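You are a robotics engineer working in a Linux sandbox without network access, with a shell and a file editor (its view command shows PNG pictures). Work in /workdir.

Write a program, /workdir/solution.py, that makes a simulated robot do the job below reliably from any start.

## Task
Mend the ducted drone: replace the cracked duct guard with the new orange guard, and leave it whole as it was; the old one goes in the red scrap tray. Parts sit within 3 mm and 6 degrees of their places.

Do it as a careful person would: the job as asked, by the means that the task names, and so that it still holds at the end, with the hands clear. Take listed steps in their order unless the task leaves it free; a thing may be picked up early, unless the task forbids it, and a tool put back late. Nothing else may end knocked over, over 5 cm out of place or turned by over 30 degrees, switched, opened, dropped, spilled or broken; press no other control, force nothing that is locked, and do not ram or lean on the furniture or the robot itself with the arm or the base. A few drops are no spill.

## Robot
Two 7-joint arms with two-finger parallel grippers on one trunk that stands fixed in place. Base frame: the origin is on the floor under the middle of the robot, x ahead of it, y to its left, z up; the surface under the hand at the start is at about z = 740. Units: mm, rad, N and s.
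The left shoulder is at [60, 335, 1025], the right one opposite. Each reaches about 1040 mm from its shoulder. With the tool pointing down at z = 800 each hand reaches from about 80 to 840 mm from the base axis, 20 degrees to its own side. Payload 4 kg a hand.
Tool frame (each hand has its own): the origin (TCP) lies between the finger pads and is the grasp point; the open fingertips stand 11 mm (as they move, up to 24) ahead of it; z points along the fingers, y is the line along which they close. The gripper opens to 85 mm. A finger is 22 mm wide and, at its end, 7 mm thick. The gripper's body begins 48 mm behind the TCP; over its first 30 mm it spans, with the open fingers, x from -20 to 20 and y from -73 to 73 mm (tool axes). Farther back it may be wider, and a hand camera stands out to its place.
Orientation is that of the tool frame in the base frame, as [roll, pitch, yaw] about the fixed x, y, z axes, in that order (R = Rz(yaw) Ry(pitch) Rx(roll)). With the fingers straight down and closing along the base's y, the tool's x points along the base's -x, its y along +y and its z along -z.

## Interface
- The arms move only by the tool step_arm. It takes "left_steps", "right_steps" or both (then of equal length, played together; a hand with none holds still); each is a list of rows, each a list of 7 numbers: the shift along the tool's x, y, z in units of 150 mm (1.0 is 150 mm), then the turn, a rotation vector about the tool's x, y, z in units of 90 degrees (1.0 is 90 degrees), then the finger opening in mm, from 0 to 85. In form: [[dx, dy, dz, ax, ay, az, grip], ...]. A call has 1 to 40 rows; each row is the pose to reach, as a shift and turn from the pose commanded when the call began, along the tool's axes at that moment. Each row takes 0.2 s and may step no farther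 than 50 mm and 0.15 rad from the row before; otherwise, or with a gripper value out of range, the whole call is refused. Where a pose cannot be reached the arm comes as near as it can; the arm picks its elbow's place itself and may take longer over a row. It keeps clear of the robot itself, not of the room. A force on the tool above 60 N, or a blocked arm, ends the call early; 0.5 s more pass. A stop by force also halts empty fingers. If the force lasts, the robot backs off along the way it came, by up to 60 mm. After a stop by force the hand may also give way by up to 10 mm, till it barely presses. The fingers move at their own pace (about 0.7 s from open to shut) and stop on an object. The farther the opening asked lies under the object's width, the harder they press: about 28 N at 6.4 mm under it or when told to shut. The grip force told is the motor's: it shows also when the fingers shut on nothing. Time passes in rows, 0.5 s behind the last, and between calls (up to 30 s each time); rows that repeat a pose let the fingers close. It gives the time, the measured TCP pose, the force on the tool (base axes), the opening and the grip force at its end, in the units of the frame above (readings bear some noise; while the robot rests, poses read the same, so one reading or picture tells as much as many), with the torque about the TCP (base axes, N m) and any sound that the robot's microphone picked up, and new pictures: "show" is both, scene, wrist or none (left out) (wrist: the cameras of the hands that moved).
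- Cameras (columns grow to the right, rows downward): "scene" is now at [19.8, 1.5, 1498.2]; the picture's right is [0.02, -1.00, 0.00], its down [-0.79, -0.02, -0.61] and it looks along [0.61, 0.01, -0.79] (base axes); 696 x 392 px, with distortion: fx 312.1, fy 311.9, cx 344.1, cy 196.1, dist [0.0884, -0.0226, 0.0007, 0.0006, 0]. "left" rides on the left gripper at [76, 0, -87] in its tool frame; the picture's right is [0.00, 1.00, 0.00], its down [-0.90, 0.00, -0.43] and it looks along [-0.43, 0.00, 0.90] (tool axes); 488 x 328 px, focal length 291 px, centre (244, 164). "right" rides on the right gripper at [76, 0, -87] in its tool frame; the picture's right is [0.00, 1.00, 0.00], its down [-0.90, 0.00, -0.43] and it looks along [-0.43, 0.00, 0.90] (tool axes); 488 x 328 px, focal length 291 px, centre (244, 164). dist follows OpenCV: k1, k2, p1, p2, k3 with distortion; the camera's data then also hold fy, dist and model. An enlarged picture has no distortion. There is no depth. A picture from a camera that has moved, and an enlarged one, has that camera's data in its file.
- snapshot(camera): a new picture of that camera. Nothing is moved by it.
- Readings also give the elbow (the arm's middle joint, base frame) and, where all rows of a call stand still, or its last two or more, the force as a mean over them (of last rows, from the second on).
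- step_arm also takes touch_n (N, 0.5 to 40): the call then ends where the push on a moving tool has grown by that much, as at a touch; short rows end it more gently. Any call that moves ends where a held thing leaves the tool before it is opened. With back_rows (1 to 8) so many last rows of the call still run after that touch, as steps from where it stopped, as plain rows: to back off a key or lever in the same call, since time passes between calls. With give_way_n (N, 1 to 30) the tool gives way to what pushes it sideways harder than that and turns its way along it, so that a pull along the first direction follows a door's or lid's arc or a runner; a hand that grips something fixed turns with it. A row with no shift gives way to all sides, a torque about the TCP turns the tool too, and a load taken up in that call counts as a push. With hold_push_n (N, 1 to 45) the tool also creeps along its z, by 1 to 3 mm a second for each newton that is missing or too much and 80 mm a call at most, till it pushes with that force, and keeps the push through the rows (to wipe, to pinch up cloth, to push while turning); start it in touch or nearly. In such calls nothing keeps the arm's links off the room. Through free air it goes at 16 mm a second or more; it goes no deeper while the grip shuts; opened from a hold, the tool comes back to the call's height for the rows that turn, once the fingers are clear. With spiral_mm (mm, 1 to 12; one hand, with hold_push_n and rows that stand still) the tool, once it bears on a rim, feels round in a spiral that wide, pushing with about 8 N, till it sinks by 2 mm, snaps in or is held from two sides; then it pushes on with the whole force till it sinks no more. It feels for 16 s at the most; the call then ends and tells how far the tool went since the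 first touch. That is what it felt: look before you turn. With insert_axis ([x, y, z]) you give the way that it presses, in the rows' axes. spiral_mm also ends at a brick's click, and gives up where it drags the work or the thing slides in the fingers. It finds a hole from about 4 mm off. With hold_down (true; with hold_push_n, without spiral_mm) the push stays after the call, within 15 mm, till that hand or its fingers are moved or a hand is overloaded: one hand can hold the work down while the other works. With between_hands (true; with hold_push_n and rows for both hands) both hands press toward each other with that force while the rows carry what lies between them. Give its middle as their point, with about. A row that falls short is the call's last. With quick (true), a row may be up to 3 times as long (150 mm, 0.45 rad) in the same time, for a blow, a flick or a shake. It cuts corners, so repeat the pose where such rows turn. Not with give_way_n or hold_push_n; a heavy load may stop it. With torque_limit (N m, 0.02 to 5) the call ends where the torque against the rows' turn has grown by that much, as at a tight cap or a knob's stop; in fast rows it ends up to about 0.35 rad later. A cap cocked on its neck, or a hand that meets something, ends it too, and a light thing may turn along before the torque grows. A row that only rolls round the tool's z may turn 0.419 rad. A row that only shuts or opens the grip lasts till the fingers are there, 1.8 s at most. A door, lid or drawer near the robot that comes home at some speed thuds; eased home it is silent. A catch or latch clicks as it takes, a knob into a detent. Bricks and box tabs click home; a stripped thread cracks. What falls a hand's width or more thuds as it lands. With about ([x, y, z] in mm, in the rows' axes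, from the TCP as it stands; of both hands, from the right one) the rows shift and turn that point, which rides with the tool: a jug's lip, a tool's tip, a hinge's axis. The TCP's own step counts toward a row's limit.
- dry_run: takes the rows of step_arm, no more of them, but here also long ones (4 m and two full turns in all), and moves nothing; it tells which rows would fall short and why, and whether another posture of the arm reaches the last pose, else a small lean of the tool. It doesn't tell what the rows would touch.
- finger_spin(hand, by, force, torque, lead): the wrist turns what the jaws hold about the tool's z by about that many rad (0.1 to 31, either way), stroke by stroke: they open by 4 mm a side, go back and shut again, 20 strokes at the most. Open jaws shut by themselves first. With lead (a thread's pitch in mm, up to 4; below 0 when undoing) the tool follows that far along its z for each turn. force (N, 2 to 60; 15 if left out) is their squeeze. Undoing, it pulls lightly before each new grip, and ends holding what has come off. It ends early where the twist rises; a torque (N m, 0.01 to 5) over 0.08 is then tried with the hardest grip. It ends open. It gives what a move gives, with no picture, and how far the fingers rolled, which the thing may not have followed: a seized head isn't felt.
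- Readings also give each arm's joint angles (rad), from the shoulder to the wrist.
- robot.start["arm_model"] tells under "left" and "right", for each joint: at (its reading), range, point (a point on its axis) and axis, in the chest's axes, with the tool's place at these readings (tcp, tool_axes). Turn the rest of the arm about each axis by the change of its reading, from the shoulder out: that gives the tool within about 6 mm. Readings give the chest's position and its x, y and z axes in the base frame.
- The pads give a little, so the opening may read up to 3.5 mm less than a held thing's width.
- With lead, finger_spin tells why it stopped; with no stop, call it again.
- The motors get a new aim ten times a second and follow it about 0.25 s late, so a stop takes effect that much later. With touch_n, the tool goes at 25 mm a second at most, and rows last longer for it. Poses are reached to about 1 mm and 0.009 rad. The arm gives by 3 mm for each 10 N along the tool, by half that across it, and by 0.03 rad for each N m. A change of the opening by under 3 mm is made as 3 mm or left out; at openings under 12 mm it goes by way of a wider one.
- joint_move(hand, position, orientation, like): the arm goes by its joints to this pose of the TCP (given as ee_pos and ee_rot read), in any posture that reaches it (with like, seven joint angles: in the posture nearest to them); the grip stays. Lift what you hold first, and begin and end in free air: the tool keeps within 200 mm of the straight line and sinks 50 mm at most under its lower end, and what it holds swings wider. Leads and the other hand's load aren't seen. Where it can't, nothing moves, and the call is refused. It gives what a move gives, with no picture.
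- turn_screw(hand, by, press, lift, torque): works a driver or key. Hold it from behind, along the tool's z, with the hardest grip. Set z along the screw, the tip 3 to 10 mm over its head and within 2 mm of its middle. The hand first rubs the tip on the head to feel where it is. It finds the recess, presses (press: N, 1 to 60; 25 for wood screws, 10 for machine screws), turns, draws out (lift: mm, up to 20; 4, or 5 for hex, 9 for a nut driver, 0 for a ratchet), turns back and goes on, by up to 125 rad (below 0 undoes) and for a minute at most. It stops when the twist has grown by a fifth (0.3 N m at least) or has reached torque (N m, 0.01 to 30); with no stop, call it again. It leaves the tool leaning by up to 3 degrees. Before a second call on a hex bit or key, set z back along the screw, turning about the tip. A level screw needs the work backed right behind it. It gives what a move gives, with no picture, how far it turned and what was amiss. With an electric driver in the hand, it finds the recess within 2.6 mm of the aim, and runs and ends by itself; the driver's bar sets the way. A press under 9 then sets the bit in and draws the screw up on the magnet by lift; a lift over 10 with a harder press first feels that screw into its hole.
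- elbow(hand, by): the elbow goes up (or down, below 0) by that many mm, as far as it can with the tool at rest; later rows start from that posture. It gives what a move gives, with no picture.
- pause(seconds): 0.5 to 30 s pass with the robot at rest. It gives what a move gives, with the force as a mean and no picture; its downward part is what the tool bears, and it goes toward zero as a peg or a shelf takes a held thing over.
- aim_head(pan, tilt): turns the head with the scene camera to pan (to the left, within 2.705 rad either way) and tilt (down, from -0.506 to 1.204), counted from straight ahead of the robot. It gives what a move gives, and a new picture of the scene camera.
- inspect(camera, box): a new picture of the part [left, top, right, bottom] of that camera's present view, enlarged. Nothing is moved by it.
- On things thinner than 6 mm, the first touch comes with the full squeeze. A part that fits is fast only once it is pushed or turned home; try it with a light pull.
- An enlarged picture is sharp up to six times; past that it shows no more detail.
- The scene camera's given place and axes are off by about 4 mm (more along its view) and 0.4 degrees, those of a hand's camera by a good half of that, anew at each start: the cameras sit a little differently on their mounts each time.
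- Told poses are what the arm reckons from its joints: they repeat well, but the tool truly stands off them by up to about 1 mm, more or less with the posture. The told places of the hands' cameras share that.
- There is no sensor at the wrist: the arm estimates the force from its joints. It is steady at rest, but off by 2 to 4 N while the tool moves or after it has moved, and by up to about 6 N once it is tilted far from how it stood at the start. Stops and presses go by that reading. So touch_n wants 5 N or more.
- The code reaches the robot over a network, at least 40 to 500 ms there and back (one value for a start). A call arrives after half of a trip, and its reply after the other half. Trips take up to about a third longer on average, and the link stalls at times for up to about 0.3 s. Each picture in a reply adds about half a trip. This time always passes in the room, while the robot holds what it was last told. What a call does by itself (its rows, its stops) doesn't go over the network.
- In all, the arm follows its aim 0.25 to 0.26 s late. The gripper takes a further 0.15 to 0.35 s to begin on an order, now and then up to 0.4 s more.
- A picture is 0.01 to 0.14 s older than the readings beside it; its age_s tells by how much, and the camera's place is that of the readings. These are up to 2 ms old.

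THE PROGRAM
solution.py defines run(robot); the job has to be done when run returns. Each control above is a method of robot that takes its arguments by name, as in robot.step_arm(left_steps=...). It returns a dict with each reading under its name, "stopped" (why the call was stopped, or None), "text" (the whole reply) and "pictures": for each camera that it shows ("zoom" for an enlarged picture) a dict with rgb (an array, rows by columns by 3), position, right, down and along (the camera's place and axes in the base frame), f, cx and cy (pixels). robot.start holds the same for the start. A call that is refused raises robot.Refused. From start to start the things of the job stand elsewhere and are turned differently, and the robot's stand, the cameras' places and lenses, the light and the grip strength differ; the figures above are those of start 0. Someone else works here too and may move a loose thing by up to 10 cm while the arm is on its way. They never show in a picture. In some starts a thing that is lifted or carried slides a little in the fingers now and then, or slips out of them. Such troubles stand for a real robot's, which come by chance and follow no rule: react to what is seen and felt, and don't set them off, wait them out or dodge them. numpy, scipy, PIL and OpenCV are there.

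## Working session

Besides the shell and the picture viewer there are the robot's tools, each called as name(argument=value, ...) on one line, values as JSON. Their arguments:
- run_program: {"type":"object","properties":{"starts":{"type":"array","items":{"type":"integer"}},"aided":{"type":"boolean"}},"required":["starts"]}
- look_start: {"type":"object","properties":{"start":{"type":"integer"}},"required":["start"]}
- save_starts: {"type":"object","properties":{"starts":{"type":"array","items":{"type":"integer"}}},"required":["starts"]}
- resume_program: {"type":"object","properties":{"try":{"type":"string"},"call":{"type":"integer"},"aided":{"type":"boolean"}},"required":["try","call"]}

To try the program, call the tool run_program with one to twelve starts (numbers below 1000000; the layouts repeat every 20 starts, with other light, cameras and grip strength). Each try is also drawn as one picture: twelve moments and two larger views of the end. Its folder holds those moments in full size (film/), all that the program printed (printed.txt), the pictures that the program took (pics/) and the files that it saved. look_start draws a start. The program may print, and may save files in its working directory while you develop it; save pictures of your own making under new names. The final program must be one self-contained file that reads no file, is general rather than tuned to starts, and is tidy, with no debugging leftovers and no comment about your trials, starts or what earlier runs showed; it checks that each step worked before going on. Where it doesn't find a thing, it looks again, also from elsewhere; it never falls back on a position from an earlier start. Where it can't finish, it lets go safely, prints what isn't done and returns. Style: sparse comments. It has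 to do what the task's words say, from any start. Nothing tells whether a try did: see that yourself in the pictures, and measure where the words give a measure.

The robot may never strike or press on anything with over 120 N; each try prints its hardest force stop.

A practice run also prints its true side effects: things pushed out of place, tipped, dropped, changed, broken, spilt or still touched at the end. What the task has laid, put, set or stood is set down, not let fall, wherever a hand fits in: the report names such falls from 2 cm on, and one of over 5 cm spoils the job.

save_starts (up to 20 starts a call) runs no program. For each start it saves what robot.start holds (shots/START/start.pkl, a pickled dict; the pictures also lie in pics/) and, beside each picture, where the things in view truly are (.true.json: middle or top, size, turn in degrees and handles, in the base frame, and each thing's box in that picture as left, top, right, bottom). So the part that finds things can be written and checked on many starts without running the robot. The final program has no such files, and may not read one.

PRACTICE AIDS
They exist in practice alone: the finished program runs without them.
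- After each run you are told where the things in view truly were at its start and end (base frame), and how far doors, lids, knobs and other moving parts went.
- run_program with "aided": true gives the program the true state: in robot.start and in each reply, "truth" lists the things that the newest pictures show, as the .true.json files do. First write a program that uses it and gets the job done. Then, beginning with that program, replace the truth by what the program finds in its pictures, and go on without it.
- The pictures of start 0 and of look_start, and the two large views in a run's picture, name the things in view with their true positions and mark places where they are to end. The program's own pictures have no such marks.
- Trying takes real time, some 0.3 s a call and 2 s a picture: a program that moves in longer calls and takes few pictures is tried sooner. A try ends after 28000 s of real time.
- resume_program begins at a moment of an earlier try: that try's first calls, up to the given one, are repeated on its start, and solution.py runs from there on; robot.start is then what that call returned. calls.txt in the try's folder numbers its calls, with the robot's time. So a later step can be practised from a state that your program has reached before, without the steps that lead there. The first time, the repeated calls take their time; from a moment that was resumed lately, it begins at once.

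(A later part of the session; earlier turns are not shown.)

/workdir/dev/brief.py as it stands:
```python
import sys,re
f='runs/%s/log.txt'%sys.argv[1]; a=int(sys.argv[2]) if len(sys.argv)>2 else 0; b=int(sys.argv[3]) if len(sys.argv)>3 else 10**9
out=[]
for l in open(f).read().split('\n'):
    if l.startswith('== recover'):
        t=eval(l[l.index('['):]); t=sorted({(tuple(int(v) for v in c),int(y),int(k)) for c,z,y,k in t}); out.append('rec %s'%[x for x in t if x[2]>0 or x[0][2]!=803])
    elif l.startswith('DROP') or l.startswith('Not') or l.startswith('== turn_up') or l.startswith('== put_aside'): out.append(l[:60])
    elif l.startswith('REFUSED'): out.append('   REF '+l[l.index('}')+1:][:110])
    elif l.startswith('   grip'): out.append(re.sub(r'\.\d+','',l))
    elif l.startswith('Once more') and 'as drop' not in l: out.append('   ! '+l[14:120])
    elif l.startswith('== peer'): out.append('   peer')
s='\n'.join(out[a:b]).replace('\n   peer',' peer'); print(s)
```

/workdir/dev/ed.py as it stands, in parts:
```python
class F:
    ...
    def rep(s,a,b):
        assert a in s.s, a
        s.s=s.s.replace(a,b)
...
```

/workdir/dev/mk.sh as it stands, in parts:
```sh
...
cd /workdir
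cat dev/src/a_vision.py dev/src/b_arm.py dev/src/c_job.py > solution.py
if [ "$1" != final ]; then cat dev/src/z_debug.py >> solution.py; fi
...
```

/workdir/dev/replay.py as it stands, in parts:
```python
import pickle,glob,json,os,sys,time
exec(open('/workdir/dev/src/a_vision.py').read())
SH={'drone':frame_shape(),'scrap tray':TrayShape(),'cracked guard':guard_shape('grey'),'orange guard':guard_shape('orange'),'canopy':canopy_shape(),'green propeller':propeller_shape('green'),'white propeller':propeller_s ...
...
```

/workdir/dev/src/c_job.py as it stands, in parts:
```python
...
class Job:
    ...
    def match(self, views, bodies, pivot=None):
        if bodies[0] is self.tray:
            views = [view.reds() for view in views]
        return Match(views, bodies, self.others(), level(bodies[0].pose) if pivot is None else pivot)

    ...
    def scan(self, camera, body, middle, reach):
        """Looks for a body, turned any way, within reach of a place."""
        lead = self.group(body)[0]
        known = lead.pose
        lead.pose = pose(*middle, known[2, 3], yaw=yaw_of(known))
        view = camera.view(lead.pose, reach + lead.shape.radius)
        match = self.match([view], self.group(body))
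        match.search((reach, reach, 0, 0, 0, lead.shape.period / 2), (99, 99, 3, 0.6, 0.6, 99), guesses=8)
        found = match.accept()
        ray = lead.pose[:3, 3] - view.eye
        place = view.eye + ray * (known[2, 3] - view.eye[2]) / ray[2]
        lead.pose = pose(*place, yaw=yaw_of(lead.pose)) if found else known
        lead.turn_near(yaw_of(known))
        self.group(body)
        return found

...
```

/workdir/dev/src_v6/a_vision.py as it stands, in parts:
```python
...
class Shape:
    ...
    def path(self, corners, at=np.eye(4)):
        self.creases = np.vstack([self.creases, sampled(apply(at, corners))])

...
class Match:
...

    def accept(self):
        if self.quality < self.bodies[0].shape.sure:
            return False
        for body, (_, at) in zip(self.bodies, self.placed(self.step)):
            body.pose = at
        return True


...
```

```bash
cd /workdir && for s in 40 43 42 45; do echo "---- $s"; python dev/brief.py 027_start$s; done
```

```text
---- 40
DROP canopy 82.41305920152244
rec [((435, 109, 754), 64, 180)] peer
   grip over [431, 110, 763, -25, 12] part [434, 108, 768, -114, 178] blocked 0 0s
== turn_up right canopy
rec [((380, -50, 759), -164, 108)] peer
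   grip over [382, -60, 770, 105, 23] part [376, -37, 762, 106, 107] blocked 0 0s
== turn_up right canopy
rec [((381, -44, 754), 178, 0)] peer
   grip main [380, -43, 773, -91, 0] part [380, -44, 740, -91, 0] blocked 0 0s
   ! the canopy slipped out of the fingers
rec [((409, -233, 761), 124, 101), ((425, -226, 772), 106, 96)] peer peer peer peer peer peer peer peer
   ! the canopy is not to be seen
Not done, as time is up. Still to do: put the cracked guard 
---- 43
DROP green propeller 90.33982681674638
rec [((344, 44, 748), -143, 0)] peer
   grip main [349, 48, 770, 37, 0] part [349, 48, 738, -22, 0] blocked 0 0s
DROP green propeller 86.01163434424012
rec [((443, 112, 750), 120, 21)] peer
   grip main [438, 108, 773, 23, 20] part [449, 107, 743, 2, 20] blocked 0 0s
DROP green propeller 93.23749017693557
rec [((228, 98, 753), 3, 137)] peer peer peer
   grip over [236, 98, 769, -179, 22] part [217, 97, 753, 2, 136] blocked 0 0s
== turn_up left green propeller
rec [((364, 97, 748), -126, 0)] peer
   grip main [368, 103, 770, 34, 0] part [368, 103, 738, -5, 0] blocked 0 0s
   REF  it found no way there; nothing moved
   REF  it found no way there; nothing moved
DROP green propeller 86.1555278367038
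rec [((427, 60, 746), 96, 137)] peer
   grip over [441, 50, 768, 162, 17] part [422, 55, 752, -14, 136] blocked 0 0s
== turn_up left green propeller
rec [((395, 128, 748), -81, 0)] peer
   grip main [394, 134, 771, 39, 0] part [393, 134, 739, 39, 0] blocked 0 0s
DROP green propeller 86.59991494166944
rec [((342, 58, 748), 142, 0)] peer
   grip main [348, 53, 769, 2, 0] part [347, 54, 737, 22, 0] blocked 0 0s
DROP green propeller 88.11604141207748
rec [((424, 45, 748), -71, 0)] peer
   grip main [421, 52, 770, 29, 0] part [421, 52, 738, 49, 0] blocked 0 0s
DROP green propeller 90.93956743072698
Not done the green propeller could not be brought to its pla
Not done, as time is up. Still to do: put the cracked guard 
---- 42
   REF  it found no way there; nothing moved
   REF  it found no way there; nothing moved
   REF  it found no way there; nothing moved
DROP white propeller 86.15196762705703
rec [((562, -8, 752), -119, 123)] peer
   grip over [571, -9, 779, 171, 12] part [556, -3, 760, -25, 123] blocked 0 0s
== turn_up right white propeller
rec [((467, -79, 748), -106, 0)] peer
   grip main [467, -72, 771, -26, 0] part [467, -72, 739, 13, 0] blocked 0 0s
DROP white propeller 90.65591575215986
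rec [((51, 373, 8), 174, 0)] peer peer peer peer peer peer peer peer peer
   ! the white propeller is not to be seen
Not done, as time is up. Still to do: put the cracked guard 
---- 45
   REF  it found no way there; nothing moved
   REF  it found no way there; nothing moved
   REF  it found no way there; nothing moved
DROP canopy 79.51611226206028
rec [((386, 18, 754), 122, 0)] peer
   grip main [385, 17, 772, -147, 0] part [385, 18, 738, -147, 0] blocked 0 0s
DROP canopy 75.80022637396506
rec [((507, 18, 759), -57, 108)] peer
   grip over [510, 11, 771, 123, 12] part [498, 29, 762, -53, 108] blocked 0 0s
== turn_up right canopy
   REF  it found no way there; nothing moved
   REF  it found no way there; nothing moved
rec [((481, -47, 754), -74, 0)] peer
   grip main [478, -47, 771, 15, 6] part [481, -46, 738, 15, 1] blocked 0 0s
DROP canopy 77.14689513458853
rec [((495, -158, 759), -116, 108)] peer peer
   grip over [489, -167, 770, 63, 24] part [499, -145, 762, 154, 108] blocked 0 0s
== turn_up right canopy
rec [((473, -49, 754), 101, 0)] peer
   grip main [472, -48, 771, -168, 0] part [472, -48, 738, -168, 0] blocked 0 0s
DROP canopy 75.60865920074426
rec [((445, 25, 754), -165, 0)] peer
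   grip main [443, 25, 771, -75, 0] part [444, 24, 738, -75, 0] blocked 0 0s
DROP canopy 81.77649224221877
rec [((455, 84, 754), 98, 180)] peer
   grip over [450, 86, 762, -33, 17] part [454, 84, 766, -123, 179] blocked 0 0s
== turn_up right canopy
Not done, as time is up. Still to do: put the cracked guard 
```

```bash
cd /workdir && L=runs/027_start40/log.txt; a=$(grep -n "slipped out" $L | head -1 | cut -d: -f1); sed -n "$((a-8)),\$p" $L | cut -c1-190 | head -90
```

```text
#105 t=308.8 step_ r rows=6 p=[380.9, -44.5, 773.7] F=[0.3, -2.3, 1.9] op=30.1 gf=27.6 el=[252.0, -146.0, 1351.0] j7=0.859 
#106 t=311.8 step_ r rows=12 p=[380.8, -44.6, 781.5] F=[0.4, -2.0, -0.7] op=30.1 gf=27.6 el=[248.0, -150.0, 1355.0] j7=0.855 
#107 t=313.1 step_ r rows=4 p=[380.8, -44.8, 795.3] F=[-1.0, -1.1, -2.1] op=30.1 gf=28.1 el=[241.0, -157.0, 1363.0] j7=0.853 
   m63 @108 canopy+0 q=0.84 [381.28, -44.91, 761.7, -91.29, 0.84] step=[0.4, 0.23, -0.29, 0.05, 0.05, -0.24] TRUE [381.0, -44.0] z=762.0 yaw=179.0 tilt=0 (0.3s)
   tumble [354.78, -9.77, 835.0, 81.18, 73.79] 0.0 [0.17, 1.09, 0.0, 1.73, -1.07, 1.43, -0.55]
#109 t=314.9 step_ r rows=4 p=[381.3, -44.7, 929.8] F=[-0.2, -2.0, -1.8] op=30.1 gf=27.9 el=[180.0, -214.0, 1411.0] j7=0.841 
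#110 t=321.6 joint r rows=0 p=[355.1, -10.2, 959.9] F=[-2.0, -0.2, -1.6] op=30.1 gf=27.7 el=[362.0, -283.0, 1314.0] j7=-0.757 
#111 t=322.8 step_ r rows=9 p=[354.9, -9.5, 907.3] F=[-2.2, -1.7, -1.5] op=14.9 gf=0.1 el=[394.0, -280.0, 1276.0] j7=-0.653 stopped in row 4 (right hand): the held thing left the tool; the c
Once more, as the canopy slipped out of the fingers
== recover canopy [([425.0, -226.0, 772.0], [738.0, 805.0], 106.0, 96), ([409.0, -233.0, 761.0], [734.0, 788.0], 124.0, 101)]
#114 t=325.1 step_ r rows=5 p=[354.9, -9.6, 907.1] F=[-2.4, -1.6, -1.0] op=26.7 gf=0.1 el=[393.0, -280.0, 1276.0] j7=-0.653 
#115 t=327.1 step_ r rows=7 p=[382.7, -49.1, 921.6] F=[-2.5, 0.0, -3.5] op=26.7 gf=0.1 el=[395.0, -303.0, 1278.0] j7=-0.695 
== search canopy
== peer canopy 
#116 t=327.9 step_ r rows=1 p=[382.4, -49.1, 930.3] F=[-1.6, -1.0, -4.1] op=26.7 gf=0.2 el=[390.0, -304.0, 1284.0] j7=-0.709 
#117 t=338.6 joint r rows=0 p=[400.4, -380.0, 999.8] F=[-0.9, 0.9, -1.1] op=26.7 gf=0.1 el=[118.0, -348.0, 1441.0] j7=2.758 
#118 t=341.3 step_ l rows=10 p=[315.5, 5.0, 987.1] F=[2.4, 1.9, 1.0] op=85.2 gf=0.1 el=[186.0, 263.0, 1421.0] j7=2.056 
   m64 @119 canopy+0 q=0.06 [441.26, -54.61, 771.6, -42.95, 95.7] step=[106.57, -49.93, -10.79, -95.86, 13.53, -42.95] TRUE [397.0, -238.0] z=732.0 yaw=176.0 tilt=108 (7.9s)
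   m65 @119 canopy+0 q=0.19 [452.51, -90.63, 748.85, 65.93, 124.05] step=[97.03, -97.53, -39.99, 45.96, 36.34, 65.93] TRUE [397.0, -238.0] z=732.0 yaw=176.0 tilt=108 (5.4s)
   m66 @119 canopy+0 q=0.00 [343.94, 19.06, 785.33, 0.0, 108.0] step=[0.0, 0.0, 0.0, 0.0, 0.0, 0.0] TRUE [397.0, -238.0] z=732.0 yaw=176.0 tilt=108 (5.9s)
   m67 @119 canopy+0 q=0.00 [343.94, -7.57, 785.33, 0.0, 108.0] step=[0.0, 0.0, 0.0, 0.0, 0.0, 0.0] TRUE [397.0, -238.0] z=732.0 yaw=176.0 tilt=108 (7.0s)
   m68 @119 canopy+0 q=0.00 [330.62, 5.74, 785.33, 180.0, 108.0] step=[0.0, 0.0, 0.0, 0.0, 0.0, 0.0] TRUE [397.0, -238.0] z=732.0 yaw=176.0 tilt=108 (6.3s)
   m69 @119 canopy+0 q=0.00 [357.94, 5.74, 781.0, 0.0, 90.0] step=[0.0, 0.0, 0.0, 0.0, 0.0, 0.0] TRUE [397.0, -238.0] z=732.0 yaw=176.0 tilt=108 (6.1s)
   m70 @119 canopy+0 q=0.00 [452.51, -90.63, 748.85, -55.57, 124.05] step=[0.0, 0.0, 0.0, 0.0, 0.0, 0.0] TRUE [397.0, -238.0] z=732.0 yaw=176.0 tilt=108 (0.6s)
   m71 @119 canopy+0 q=0.00 [452.51, -90.63, 748.85, -114.07, 124.05] step=[0.0, 0.0, 0.0, 0.0, 0.0, 0.0] TRUE [397.0, -238.0] z=732.0 yaw=176.0 tilt=108 (0.6s)
   m72 @119 canopy+0 q=0.00 [452.51, -90.63, 748.85, 124.43, 124.05] step=[0.0, 0.0, 0.0, 0.0, 0.0, 0.0] TRUE [397.0, -238.0] z=732.0 yaw=176.0 tilt=108 (0.7s)
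== peer canopy 
#120 t=369.6 joint l rows=0 p=[399.8, 380.1, 1000.3] F=[2.0, 0.8, 0.0] op=85.2 gf=0.1 el=[116.0, 346.0, 1442.0] j7=2.763 
#121 t=372.2 step_ r rows=9 p=[351.3, -43.4, 986.8] F=[-1.5, -2.6, -1.8] op=85.2 gf=0.0 el=[181.0, -274.0, 1424.0] j7=2.225 
   m73 @122 canopy+0 q=0.00 [380.34, -43.85, 767.0, 0.0, 0.0] step=[0.0, 0.0, 0.0, 0.0, 0.0, 0.0] TRUE [397.0, -238.0] z=732.0 yaw=176.0 tilt=108 (7.8s)
   m74 @122 canopy+0 q=0.00 [380.34, -43.85, 795.0, 0.0, 180.0] step=[0.0, 0.0, 0.0, 0.0, 0.0, 0.0] TRUE [397.0, -238.0] z=732.0 yaw=176.0 tilt=108 (7.0s)
   m75 @122 canopy+0 q=0.00 [380.34, -30.53, 785.33, 0.0, 108.0] step=[0.0, 0.0, 0.0, 0.0, 0.0, 0.0] TRUE [397.0, -238.0] z=732.0 yaw=176.0 tilt=108 (8.4s)
   m76 @122 canopy+0 q=0.00 [380.34, -57.16, 785.33, 0.0, 108.0] step=[0.0, 0.0, 0.0, 0.0, 0.0, 0.0] TRUE [397.0, -238.0] z=732.0 yaw=176.0 tilt=108 (7.5s)
   m77 @122 canopy+0 q=0.00 [367.03, -43.85, 785.33, 180.0, 108.0] step=[0.0, 0.0, 0.0, 0.0, 0.0, 0.0] TRUE [397.0, -238.0] z=732.0 yaw=176.0 tilt=108 (4.2s)
   m78 @122 canopy+0 q=0.00 [394.34, -43.85, 781.0, 0.0, 90.0] step=[0.0, 0.0, 0.0, 0.0, 0.0, 0.0] TRUE [397.0, -238.0] z=732.0 yaw=176.0 tilt=108 (3.8s)
   m79 @122 canopy+0 q=0.00 [380.34, -43.85, 767.0, 90.0, 0.0] step=[0.0, 0.0, 0.0, 0.0, 0.0, 0.0] TRUE [397.0, -238.0] z=732.0 yaw=176.0 tilt=108 (0.4s)
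   m80 @122 canopy+0 q=0.00 [380.34, -43.85, 767.0, 180.0, 0.0] step=[0.0, 0.0, 0.0, 0.0, 0.0, 0.0] TRUE [397.0, -238.0] z=732.0 yaw=176.0 tilt=108 (0.5s)
   m81 @122 canopy+0 q=0.00 [380.34, -43.85, 767.0, -90.0, 0.0] step=[0.0, 0.0, 0.0, 0.0, 0.0, 0.0] TRUE [397.0, -238.0] z=732.0 yaw=176.0 tilt=108 (0.8s)
== peer canopy 
#123 t=399.7 joint r rows=0 p=[400.2, -380.6, 999.6] F=[0.3, -1.1, -0.6] op=85.2 gf=0.0 el=[116.0, -346.0, 1441.0] j7=2.765 
#124 t=402.4 step_ l rows=10 p=[275.5, 5.7, 987.4] F=[2.6, 1.8, -0.1] op=85.2 gf=0.1 el=[162.0, 268.0, 1428.0] j7=2.002 
   m82 @125 canopy+0 q=0.00 [303.94, 5.74, 767.0, 0.0, 0.0] step=[0.0, 0.0, 0.0, 0.0, 0.0, 0.0] TRUE [397.0, -238.0] z=732.0 yaw=176.0 tilt=108 (3.4s)
   m83 @125 canopy+0 q=0.00 [303.94, 5.74, 795.0, 0.0, 180.0] step=[0.0, 0.0, 0.0, 0.0, 0.0, 0.0] TRUE [397.0, -238.0] z=732.0 yaw=176.0 tilt=108 (3.7s)
   m84 @125 canopy+0 q=0.00 [303.94, 19.06, 785.33, 0.0, 108.0] step=[0.0, 0.0, 0.0, 0.0, 0.0, 0.0] TRUE [397.0, -238.0] z=732.0 yaw=176.0 tilt=108 (4.2s)
   m85 @125 canopy+0 q=0.00 [303.94, -7.57, 785.33, 0.0, 108.0] step=[0.0, 0.0, 0.0, 0.0, 0.0, 0.0] TRUE [397.0, -238.0] z=732.0 yaw=176.0 tilt=108 (6.5s)
   m86 @125 canopy+0 q=0.00 [290.62, 5.74, 785.33, 180.0, 108.0] step=[0.0, 0.0, 0.0, 0.0, 0.0, 0.0] TRUE [397.0, -238.0] z=732.0 yaw=176.0 tilt=108 (6.2s)
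   m87 @125 canopy+0 q=0.00 [317.94, 5.74, 781.0, 0.0, 90.0] step=[0.0, 0.0, 0.0, 0.0, 0.0, 0.0] TRUE [397.0, -238.0] z=732.0 yaw=176.0 tilt=108 (5.6s)
   m88 @125 canopy+0 q=0.00 [303.94, 5.74, 767.0, 90.0, 0.0] step=[0.0, 0.0, 0.0, 0.0, 0.0, 0.0] TRUE [397.0, -238.0] z=732.0 yaw=176.0 tilt=108 (0.5s)
   m89 @125 canopy+0 q=0.00 [303.94, 5.74, 767.0, 180.0, 0.0] step=[0.0, 0.0, 0.0, 0.0, 0.0, 0.0] TRUE [397.0, -238.0] z=732.0 yaw=176.0 tilt=108 (0.4s)
   m90 @125 canopy+0 q=0.00 [303.94, 5.74, 767.0, -90.0, 0.0] step=[0.0, 0.0, 0.0, 0.0, 0.0, 0.0] TRUE [397.0, -238.0] z=732.0 yaw=176.0 tilt=108 (0.4s)
#126 t=429.1 joint l rows=0 p=[400.0, 380.5, 1000.4] F=[0.2, 1.6, 1.1] op=85.2 gf=0.1 el=[117.0, 348.0, 1441.0] j7=2.758 
   m91 @127 canopy+0 q=0.00 [343.94, 5.74, 744.0, 81.25, 0.0] step=[0.0, 0.0, 0.0, 0.0, 0.0, 0.0] TRUE [397.0, -238.0] z=732.0 yaw=176.0 tilt=108 (1.9s)
   m92 @128 canopy+0 q=0.00 [330.0, 130.0, 744.0, 81.25, 0.0] step=[0.0, 0.0, 0.0, 0.0, 0.0, 0.0] TRUE [397.0, -238.0] z=732.0 yaw=176.0 tilt=108 (2.6s)
   m93 @129 canopy+0 q=0.28 [402.78, -239.1, 747.22, 12.77, 0.43] step=[-96.76, -88.53, 3.22, 0.21, 0.38, -68.48] TRUE [397.0, -238.0] z=732.0 yaw=176.0 tilt=108 (3.6s)
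   m94 @130 canopy+0 q=0.00 [600.0, 130.0, 744.0, 81.25, 0.0] step=[0.0, 0.0, 0.0, 0.0, 0.0, 0.0] TRUE [397.0, -238.0] z=732.0 yaw=176.0 tilt=108 (1.7s)
   m95 @131 canopy+0 q=0.59 [661.82, -76.42, 743.59, -151.53, 0.13] step=[62.36, -52.95, -0.41, 0.08, -0.1, 127.22] TRUE [397.0, -238.0] z=732.0 yaw=176.0 tilt=108 (1.9s)
== peer canopy 
#132 t=441.6 step_ r rows=10 p=[633.0, -75.7, 986.9] F=[-0.8, -0.5, 0.2] op=85.2 gf=0.1 el=[358.0, -228.0, 1304.0] j7=2.655 
   m96 @133 canopy+0 q=0.51 [581.53, -19.88, 790.25, 158.54, 37.61] step=[-88.03, 59.27, 20.34, -1.53, 37.58, 158.54] TRUE [397.0, -238.0] z=732.0 yaw=176.0 tilt=108 (4.9s)
   m97 @133 canopy+0 q=0.05 [583.48, -1.32, 791.58, 8.89, 138.13] step=[-72.21, 67.71, 0.15, -35.59, -23.68, 8.89] TRUE [397.0, -238.0] z=732.0 yaw=176.0 tilt=108 (3.5s)
   m98 @133 canopy+0 q=0.00 [661.47, -63.06, 785.33, 0.0, 108.0] step=[0.0, 0.0, 0.0, 0.0, 0.0, 0.0] TRUE [397.0, -238.0] z=732.0 yaw=176.0 tilt=108 (4.5s)
   m99 @133 canopy+0 q=0.33 [648.44, -147.36, 778.95, -177.96, 79.81] step=[-13.52, -84.75, 0.43, 28.97, 21.66, 182.04] TRUE [397.0, -238.0] z=732.0 yaw=176.0 tilt=108 (7.9s)
   m100 @133 canopy+0 q=0.04 [567.89, -32.57, 772.93, 150.6, 135.08] step=[-83.73, 44.72, -17.98, 20.72, 28.52, -3.61] TRUE [397.0, -238.0] z=732.0 yaw=176.0 tilt=108 (6.9s)
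   m101 @133 canopy+0 q=0.00 [675.47, -76.38, 781.0, 0.0, 90.0] step=[0.0, 0.0, 0.0, 0.0, 0.0, 0.0] TRUE [397.0, -238.0] z=732.0 yaw=176.0 tilt=108 (6.5s)
   m102 @133 canopy+0 q=0.00 [581.53, -19.88, 790.25, -110.52, 37.61] step=[0.0, 0.0, 0.0, 0.0, 0.0, 0.0] TRUE [397.0, -238.0] z=732.0 yaw=176.0 tilt=108 (0.7s)
   m103 @133 canopy+0 q=0.00 [581.53, -19.88, 790.25, -21.46, 37.61] step=[0.0, 0.0, 0.0, 0.0, 0.0, 0.0] TRUE [397.0, -238.0] z=732.0 yaw=176.0 tilt=108 (0.5s)
   m104 @133 canopy+0 q=0.00 [581.53, -19.88, 790.25, 69.48, 37.61] step=[0.0, 0.0, 0.0, 0.0, 0.0, 0.0] TRUE [397.0, -238.0] z=732.0 yaw=176.0 tilt=108 (0.4s)
#134 t=466.7 step_ r rows=6 p=[576.5, -52.7, 901.4] F=[-0.7, 1.1, -1.4] op=85.2 gf=0.1 el=[334.0, -220.0, 1324.0] j7=2.557 
#136 t=467.8 step_ r rows=2 p=[576.0, 27.0, 901.0] F=[-1.3, -0.2, -0.7] op=85.2 gf=0.1 el=[344.0, -169.0, 1290.0] j7=2.452 
   m105 @137 canopy+0 q=0.12 [572.67, -9.69, 774.36, 161.0, 23.55] step=[11.97, -6.25, -15.9, 3.97, -14.08, -0.18] TRUE [397.0, -238.0] z=732.0 yaw=176.0 tilt=108 (3.5s)
   m106 @137 canopy+0 q=0.00 [574.5, -12.83, 767.0, 0.0, 0.0] step=[0.0, 0.0, 0.0, 0.0, 0.0, 0.0] TRUE [397.0, -238.0] z=732.0 yaw=176.0 tilt=108 (4.4s)
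   m107 @137 canopy+0 q=0.18 [562.04, -7.11, 795.77, -164.01, 139.74] step=[-7.06, -1.54, 4.09, 37.22, 16.61, -164.01] TRUE [397.0, -238.0] z=732.0 yaw=176.0 tilt=108 (6.1s)
   m108 @137 canopy+0 q=0.17 [567.25, -12.15, 784.52, 174.46, 138.37] step=[-2.71, 8.8, -6.95, 34.51, 19.61, 174.46] TRUE [397.0, -238.0] z=732.0 yaw=176.0 tilt=108 (6.3s)
   m109 @137 canopy+0 q=0.20 [565.27, -7.89, 787.72, -164.41, 139.18] step=[-2.61, -1.38, -3.87, -37.8, 23.8, -164.41] TRUE [397.0, -238.0] z=732.0 yaw=176.0 tilt=108 (4.0s)
   m110 @137 canopy+0 q=0.21 [560.22, -6.08, 799.94, -167.81, 150.84] step=[-7.48, 7.28, 6.71, -4.54, 42.92, 7.25] TRUE [397.0, -238.0] z=732.0 yaw=176.0 tilt=108 (3.8s)
   m111 @137 canopy+0 q=0.20 [574.87, -9.74, 772.97, -4.45, 129.71] step=[11.1, 2.18, -16.97, 0.25, -39.71, 175.15] TRUE [397.0, -238.0] z=732.0 yaw=176.0 tilt=108 (2.7s)
   m112 @137 canopy+0 q=0.17 [560.37, -6.29, 797.87, 101.01, 160.55] step=[0.9, -0.12, 1.87, -0.78, 9.7, -0.46] TRUE [397.0, -238.0] z=732.0 yaw=176.0 tilt=108 (0.8s)
   m113 @137 canopy+0 q=0.20 [559.46, -8.54, 798.12, 11.83, 154.95] step=[1.98, -2.18, 1.13, -4.37, 3.9, 0.07] TRUE [397.0, -238.0] z=732.0 yaw=176.0 tilt=108 (0.8s)
   m114 @137 canopy+0 q=0.22 [558.65, -8.64, 800.08, -76.37, 156.19] step=[1.74, -2.25, -0.98, -5.91, 5.12, -1.03] TRUE [397.0, -238.0] z=732.0 yaw=176.0 tilt=108 (0.8s)
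   m115 @138 canopy+0 q=0.00 [330.0, 400.0, 744.0, -151.53, 0.0] step=[0.0, 0.0, 0.0, 0.0, 0.0, 0.0] TRUE [397.0, -238.0] z=732.0 yaw=176.0 tilt=108 (2.0s)
   m116 @139 canopy+0 q=0.26 [397.69, -237.73, 748.31, -139.97, 0.32] step=[-136.87, -110.37, 4.31, 0.11, -0.3, 11.56] TRUE [397.0, -238.0] z=732.0 yaw=176.0 tilt=108 (2.0s)
   m117 @140 canopy+0 q=0.00 [600.0, 400.0, 744.0, -151.53, 0.0] step=[0.0, 0.0, 0.0, 0.0, 0.0, 0.0] TRUE [397.0, -238.0] z=732.0 yaw=176.0 tilt=108 (1.8s)
   m118 @141 canopy+0 q=0.00 [600.0, -400.0, 744.0, -151.53, 0.0] step=[0.0, 0.0, 0.0, 0.0, 0.0, 0.0] TRUE [397.0, -238.0] z=732.0 yaw=176.0 tilt=108 (1.8s)
== peer canopy 
#142 t=500.1 step_ r rows=1 p=[576.5, 27.3, 929.6] F=[-2.1, 0.7, -1.2] op=85.2 gf=0.0 el=[340.0, -172.0, 1296.0] j7=2.457 
#143 t=503.3 joint r rows=0 p=[400.2, -380.3, 1000.0] F=[0.5, -0.1, -0.9] op=85.2 gf=0.1 el=[118.0, -344.0, 1441.0] j7=2.77 
#144 t=506.6 step_ l rows=10 p=[334.8, 6.4, 986.3] F=[1.8, -0.1, 0.3] op=85.2 gf=0.0 el=[189.0, 257.0, 1419.0] j7=2.122 
   m119 @145 canopy+0 q=0.05 [454.1, -69.0, 751.31, -44.82, 95.31] step=[99.7, -64.58, -30.98, -95.55, 16.97, -44.82] TRUE [397.0, -238.0] z=732.0 yaw=176.0 tilt=108 (3.7s)
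   m120 @145 canopy+0 q=0.00 [363.94, 5.74, 795.0, 0.0, 180.0] step=[0.0, 0.0, 0.0, 0.0, 0.0, 0.0] TRUE [397.0, -238.0] z=732.0 yaw=176.0 tilt=108 (3.6s)
   m121 @145 canopy+0 q=0.00 [363.94, 19.06, 785.33, 0.0, 108.0] step=[0.0, 0.0, 0.0, 0.0, 0.0, 0.0] TRUE [397.0, -238.0] z=732.0 yaw=176.0 tilt=108 (3.9s)
```

```bash
cd /workdir && python - <<'E'
import sys; sys.path.insert(0,'dev')
from ed import F
with F('a_vision.py') as f:
    f.rep("""    def accept(self):
        if self.quality < self.bodies[0].shape.sure:
""","""    def accept(self, strictness=1.0):
        if self.quality < strictness * self.bodies[0].shape.sure:
""")
with F('c_job.py') as f:
    f.rep("        found = match.accept()\n","        found = match.accept(0.4 if body.fallen else 1)\n")
E
cat dev/mkdrop.sh dev/drop.py; dev/mkdrop.sh 0.45 0.9 0
```

```text
#!/bin/bash
# mkdrop.sh p pguard tumble [extra file]
(echo; echo "PROB, PGUARD, TUMBLE = $1, $2, $3"; cat /workdir/dev/drop.py $4) > /tmp/drop_x.py; /workdir/dev/mk.sh x /tmp/drop_x.py

# ---- drop injection
_DROP = dict(p=PROB, left={}, rng=None)
_travel = Arm.travel
def _drop_travel(s, goal, floor, grip=None, gently=False):
    if _DROP['rng'] is None: _DROP['rng'] = np.random.default_rng(int(abs(s.robot.start['left_ee_pos'][0] * 10 + s.robot.start['pictures']['scene']['f'] * 1000)))
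    rng = _DROP['rng']; part = s.load; job = _JOB[0]
    if part and norm((goal - s.aim)[:2, 3]) > 100:
        key = (id(part), job.new in job.seated)
        if key not in _DROP['left']:
            _DROP['left'][key] = 1
            if rng.random() < (PGUARD if part.kind is GUARD else _DROP['p']):
                a, b = raised(s.aim, max(floor - s.aim[2, 3], 0)), raised(goal, floor - goal[2, 3])
                f = rng.uniform(0.02, 0.7)
                if gap(a, job.frame.pose) > gap(b, job.frame.pose): f = 1 - f
                if TUMBLE and part.kind.snaps:
                    x, y = job.frame.pose[:2, 3]
                    s.go(a, pose(x - 165, y + 0 * s.side, 850) @ DOWN, pace=25)
                    s.go(pose(x - 165, y, 850, roll=-s.side * rng.uniform(65, 80), yaw=0) @ pose(yaw=rng.uniform(-60, 0)) @ DOWN, contact=True)
                else:
                    s.go(a, between(a, b, f), pace=25)
                g = s.grip; at = part.pose
                s.load = None
                s.go(grip=part.grip.width + 40 * TUMBLE + 8, wait=3, contact=True)
                if TUMBLE: s.go(s.aim @ pose(z=-40), wait=3, contact=True)
                s.go(grip=g, wait=3, contact=True)
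                print('DROP', part.name, 'f=%.2f' % f, _r((inv(job.frame.pose) @ at)[:3, 3], 0))
                raise Trouble('drop ' + part.name)
    return _travel(s, goal, floor, grip, gently)
Arm.travel = _drop_travel
_JOB = []
_jinit = Job.__init__
def _drop_init(s, robot): _JOB.append(s); _jinit(s, robot)
Job.__init__ = _drop_init
1532 solution.py
```

run_program(starts=[60,61,62,63,64,65], aided=true)

```text
start 60: the program ran to its end; ended at 2270 s after 476 calls; force stops 0; side effects: none; picture: runs/028_start60/film.png
truly, at the start (base frame, mm): orange guard middle [664.0, 227.0, 760.0], turned -121.0 degrees; green propeller middle [615.0, -62.0, 803.0], turned -90.0 degrees; white propeller middle [615.0, 28.0, 803.0], turned -90.0 degrees; green propeller middle [525.0, 28.0, 803.0], turned -90.0 degrees; white propeller middle [525.0, -62.0, 803.0], turned -90.0 degrees; blue camera canopy middle [570.0, -10.0, 815.0], turned -90.0 degrees; cracked duct guard middle [570.0, -10.0, 793.0], turned -90.0 degrees; red scrap tray top [575.0, -260.0, 752.0], turned -90.0 degrees; red scrap tray middle [575.0, -260.0, 759.0], turned -90.0 degrees; ducted drone middle [570.0, -10.0, 778.0], turned -90.0 degrees; beige repair board middle [605.0, -10.0, 744.0], turned -90.0 degrees
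truly, at the end (base frame, mm): orange guard middle [664.0, 227.0, 760.0], turned -121.0 degrees; green propeller middle [528.0, -74.0, 797.0], turned -100.0 degrees; white propeller middle [615.0, 29.0, 803.0], turned -90.0 degrees; green propeller middle [389.0, 95.0, 748.0], turned -91.0 degrees; white propeller middle [391.0, -45.0, 748.0], turned -90.0 degrees; blue camera canopy middle [390.0, 31.0, 754.0], turned -90.0 degrees; cracked duct guard middle [571.0, -10.0, 793.0], turned -90.0 degrees; red scrap tray top [575.0, -260.0, 752.0], turned -90.0 degrees; red scrap tray middle [575.0, -260.0, 759.0], turned -90.0 degrees; green swab tube middle [425.0, 705.0, 780.0], turned -90.0 degrees
Not done, as the green propeller could not be brought to its place. Still to do: put the c

start 61: the program ran to its end; ended at 998 s after 446 calls; force stops 0; side effects: none; picture: runs/028_start61/film.png
truly, at the start (base frame, mm): orange guard middle [495.0, 288.0, 760.0], turned 154.0 degrees; green propeller middle [615.0, -62.0, 803.0], turned -90.0 degrees; white propeller middle [615.0, 28.0, 803.0], turned -90.0 degrees; green propeller middle [525.0, 28.0, 803.0], turned -90.0 degrees; white propeller middle [525.0, -62.0, 803.0], turned -90.0 degrees; blue camera canopy middle [570.0, -10.0, 815.0], turned -90.0 degrees; cracked duct guard middle [570.0, -10.0, 793.0], turned -90.0 degrees; red scrap tray top [575.0, -260.0, 752.0], turned -90.0 degrees; red scrap tray middle [575.0, -260.0, 759.0], turned -90.0 degrees; ducted drone middle [570.0, -10.0, 778.0], turned -90.0 degrees; beige repair board middle [605.0, -10.0, 744.0], turned -90.0 degrees
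truly, at the end (base frame, mm): orange guard middle [571.0, -9.0, 793.0], turned 90.0 degrees; green propeller middle [616.0, -61.0, 803.0], turned -89.0 degrees; white propeller middle [616.0, 29.0, 803.0], turned -91.0 degrees; green propeller middle [526.0, 29.0, 803.0], turned -90.0 degrees; white propeller middle [520.0, -51.0, 803.0], turned 150.0 degrees; blue camera canopy middle [571.0, -9.0, 815.0], turned -90.0 degrees; cracked duct guard middle [578.0, -259.0, 764.0], turned 0.0 degrees; red scrap tray top [575.0, -260.0, 752.0], turned -90.0 degrees; red scrap tray middle [575.0, -260.0, 759.0], turned -90.0 degrees; green swab tube middle [425.0, 705.0, 780.0], turned -90.0 degrees; blue spray bottle middle [425.0, 770.0, 787.0], turned -90.0 degrees

start 62: the program ran to its end; ended at 1274 s after 445 calls; force stops 0; side effects: none; picture: runs/028_start62/film.png
truly, at the start (base frame, mm): orange guard middle [590.0, 238.0, 760.0], turned 159.0 degrees; green propeller middle [715.0, -112.0, 803.0], turned -90.0 degrees; white propeller middle [715.0, -22.0, 803.0], turned -90.0 degrees; green propeller middle [625.0, -22.0, 803.0], turned -90.0 degrees; white propeller middle [625.0, -112.0, 803.0], turned -90.0 degrees; blue camera canopy middle [670.0, -60.0, 815.0], turned -90.0 degrees; cracked duct guard middle [670.0, -60.0, 793.0], turned -90.0 degrees; red scrap tray top [675.0, -310.0, 752.0], turned -90.0 degrees; ducted drone middle [670.0, -60.0, 778.0], turned -90.0 degrees; beige repair board middle [705.0, -60.0, 744.0], turned -90.0 degrees; red scrap tray middle [675.0, -310.0, 759.0], turned -90.0 degrees
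truly, at the end (base frame, mm): orange guard middle [671.0, -60.0, 793.0], turned 90.0 degrees; green propeller middle [411.0, -5.0, 748.0], turned -89.0 degrees; white propeller middle [441.0, -281.0, 753.0], turned 165.0 degrees; green propeller middle [480.0, 54.0, 748.0], turned -90.0 degrees; white propeller middle [482.0, -196.0, 748.0], turned -90.0 degrees; blue camera canopy middle [481.0, -9.0, 754.0], turned -90.0 degrees; cracked duct guard middle [676.0, -310.0, 764.0], turned 0.0 degrees; red scrap tray top [675.0, -310.0, 752.0], turned -90.0 degrees; green swab tube middle [525.0, 655.0, 780.0], turned -90.0 degrees; red scrap tray middle [675.0, -310.0, 759.0], turned -90.0 degrees; blue spray bottle middle [525.0, 720.0, 787.0], turned -90.0 degrees
Not done, as the white propeller could not be brought to its place. Still to do: put the c

start 63: the program ran to its end; ended at 663 s after 365 calls; force stops 0; side effects: none; picture: runs/028_start63/film.png
truly, at the start (base frame, mm): orange guard middle [465.0, 342.0, 760.0], turned -153.0 degrees; green propeller middle [615.0, 38.0, 803.0], turned -90.0 degrees; white propeller middle [615.0, 128.0, 803.0], turned -90.0 degrees; green propeller middle [525.0, 128.0, 803.0], turned -90.0 degrees; white propeller middle [525.0, 38.0, 803.0], turned -90.0 degrees; blue camera canopy middle [570.0, 90.0, 815.0], turned -90.0 degrees; cracked duct guard middle [570.0, 90.0, 793.0], turned -90.0 degrees; red scrap tray top [575.0, -160.0, 752.0], turned -90.0 degrees; red scrap tray middle [575.0, -160.0, 759.0], turned -90.0 degrees; ducted drone middle [570.0, 90.0, 778.0], turned -90.0 degrees; beige repair board middle [605.0, 90.0, 744.0], turned -90.0 degrees
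truly, at the end (base frame, mm): orange guard middle [571.0, 90.0, 793.0], turned 180.0 degrees; green propeller middle [616.0, 38.0, 803.0], turned -90.0 degrees; white propeller middle [616.0, 128.0, 803.0], turned -90.0 degrees; green propeller middle [526.0, 128.0, 803.0], turned -90.0 degrees; white propeller middle [526.0, 38.0, 803.0], turned -90.0 degrees; blue camera canopy middle [571.0, 90.0, 815.0], turned -90.0 degrees; cracked duct guard middle [576.0, -160.0, 764.0], turned 0.0 degrees; red scrap tray top [575.0, -160.0, 752.0], turned -90.0 degrees; red scrap tray middle [575.0, -160.0, 759.0], turned -90.0 degrees; ducted drone middle [571.0, 90.0, 778.0], turned -90.0 degrees; beige repair board middle [605.0, 90.0, 744.0], turned -90.0 degrees

start 64: the program ran to its end; ended at 1394 s after 709 calls; force stops 0; side effects: none; picture: runs/028_start64/film.png
truly, at the start (base frame, mm): orange guard middle [568.0, 157.0, 760.0], turned 136.0 degrees; green propeller middle [715.0, -112.0, 803.0], turned -90.0 degrees; white propeller middle [715.0, -22.0, 803.0], turned -90.0 degrees; green propeller middle [625.0, -22.0, 803.0], turned -90.0 degrees; white propeller middle [625.0, -112.0, 803.0], turned -90.0 degrees; blue camera canopy middle [670.0, -60.0, 815.0], turned -90.0 degrees; cracked duct guard middle [670.0, -60.0, 793.0], turned -90.0 degrees; red scrap tray top [675.0, -310.0, 752.0], turned -90.0 degrees; red scrap tray middle [675.0, -310.0, 759.0], turned -90.0 degrees; ducted drone middle [670.0, -60.0, 778.0], turned -90.0 degrees; beige repair board middle [705.0, -60.0, 744.0], turned -90.0 degrees
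truly, at the end (base frame, mm): orange guard middle [672.0, -60.0, 793.0], turned 90.0 degrees; green propeller middle [716.0, -111.0, 803.0], turned -90.0 degrees; white propeller middle [716.0, -21.0, 803.0], turned -90.0 degrees; green propeller middle [632.0, -11.0, 803.0], turned 29.0 degrees; white propeller middle [626.0, -111.0, 803.0], turned -90.0 degrees; blue camera canopy middle [671.0, -60.0, 815.0], turned -89.0 degrees; cracked duct guard middle [677.0, -310.0, 764.0], turned -90.0 degrees; red scrap tray top [675.0, -310.0, 752.0], turned -90.0 degrees; green swab tube middle [525.0, 655.0, 780.0], turned -90.0 degrees; red scrap tray middle [675.0, -310.0, 759.0], turned -90.0 degrees; blue spray bottle middle [525.0, 720.0, 787.0], turned -90.0 degrees

start 65: the program ran to its end; ended at 4141 s after 1061 calls; force stops 0; side effects: none; picture: runs/028_start65/film.png
truly, at the start (base frame, mm): orange guard middle [591.0, 230.0, 760.0], turned -49.0 degrees; green propeller middle [715.0, -62.0, 803.0], turned -90.0 degrees; white propeller middle [715.0, 28.0, 803.0], turned -90.0 degrees; green propeller middle [625.0, 28.0, 803.0], turned -90.0 degrees; white propeller middle [625.0, -62.0, 803.0], turned -90.0 degrees; blue camera canopy middle [670.0, -10.0, 815.0], turned -90.0 degrees; cracked duct guard middle [670.0, -10.0, 793.0], turned -90.0 degrees; red scrap tray top [675.0, -260.0, 752.0], turned -90.0 degrees; red scrap tray middle [675.0, -260.0, 759.0], turned -90.0 degrees; ducted drone middle [670.0, -10.0, 778.0], turned -90.0 degrees; beige repair board middle [705.0, -10.0, 744.0], turned -90.0 degrees
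truly, at the end (base frame, mm): orange guard middle [670.0, -10.0, 793.0], turned -91.0 degrees; green propeller middle [715.0, -62.0, 803.0], turned -90.0 degrees; white propeller middle [721.0, 38.0, 803.0], turned 30.0 degrees; green propeller middle [608.0, 27.0, 787.0], turned -99.0 degrees; white propeller middle [498.0, 6.0, 748.0], turned -89.0 degrees; blue camera canopy middle [498.0, -57.0, 754.0], turned -89.0 degrees; cracked duct guard middle [675.0, -260.0, 764.0], turned 0.0 degrees; red scrap tray top [675.0, -260.0, 752.0], turned -90.0 degrees; red scrap tray middle [675.0, -260.0, 759.0], turned -90.0 degrees; green swab tube middle [525.0, 705.0, 780.0], turned -90.0 degrees
Not done, as the green propeller could not be brought to its place. Still to do: put the c
```

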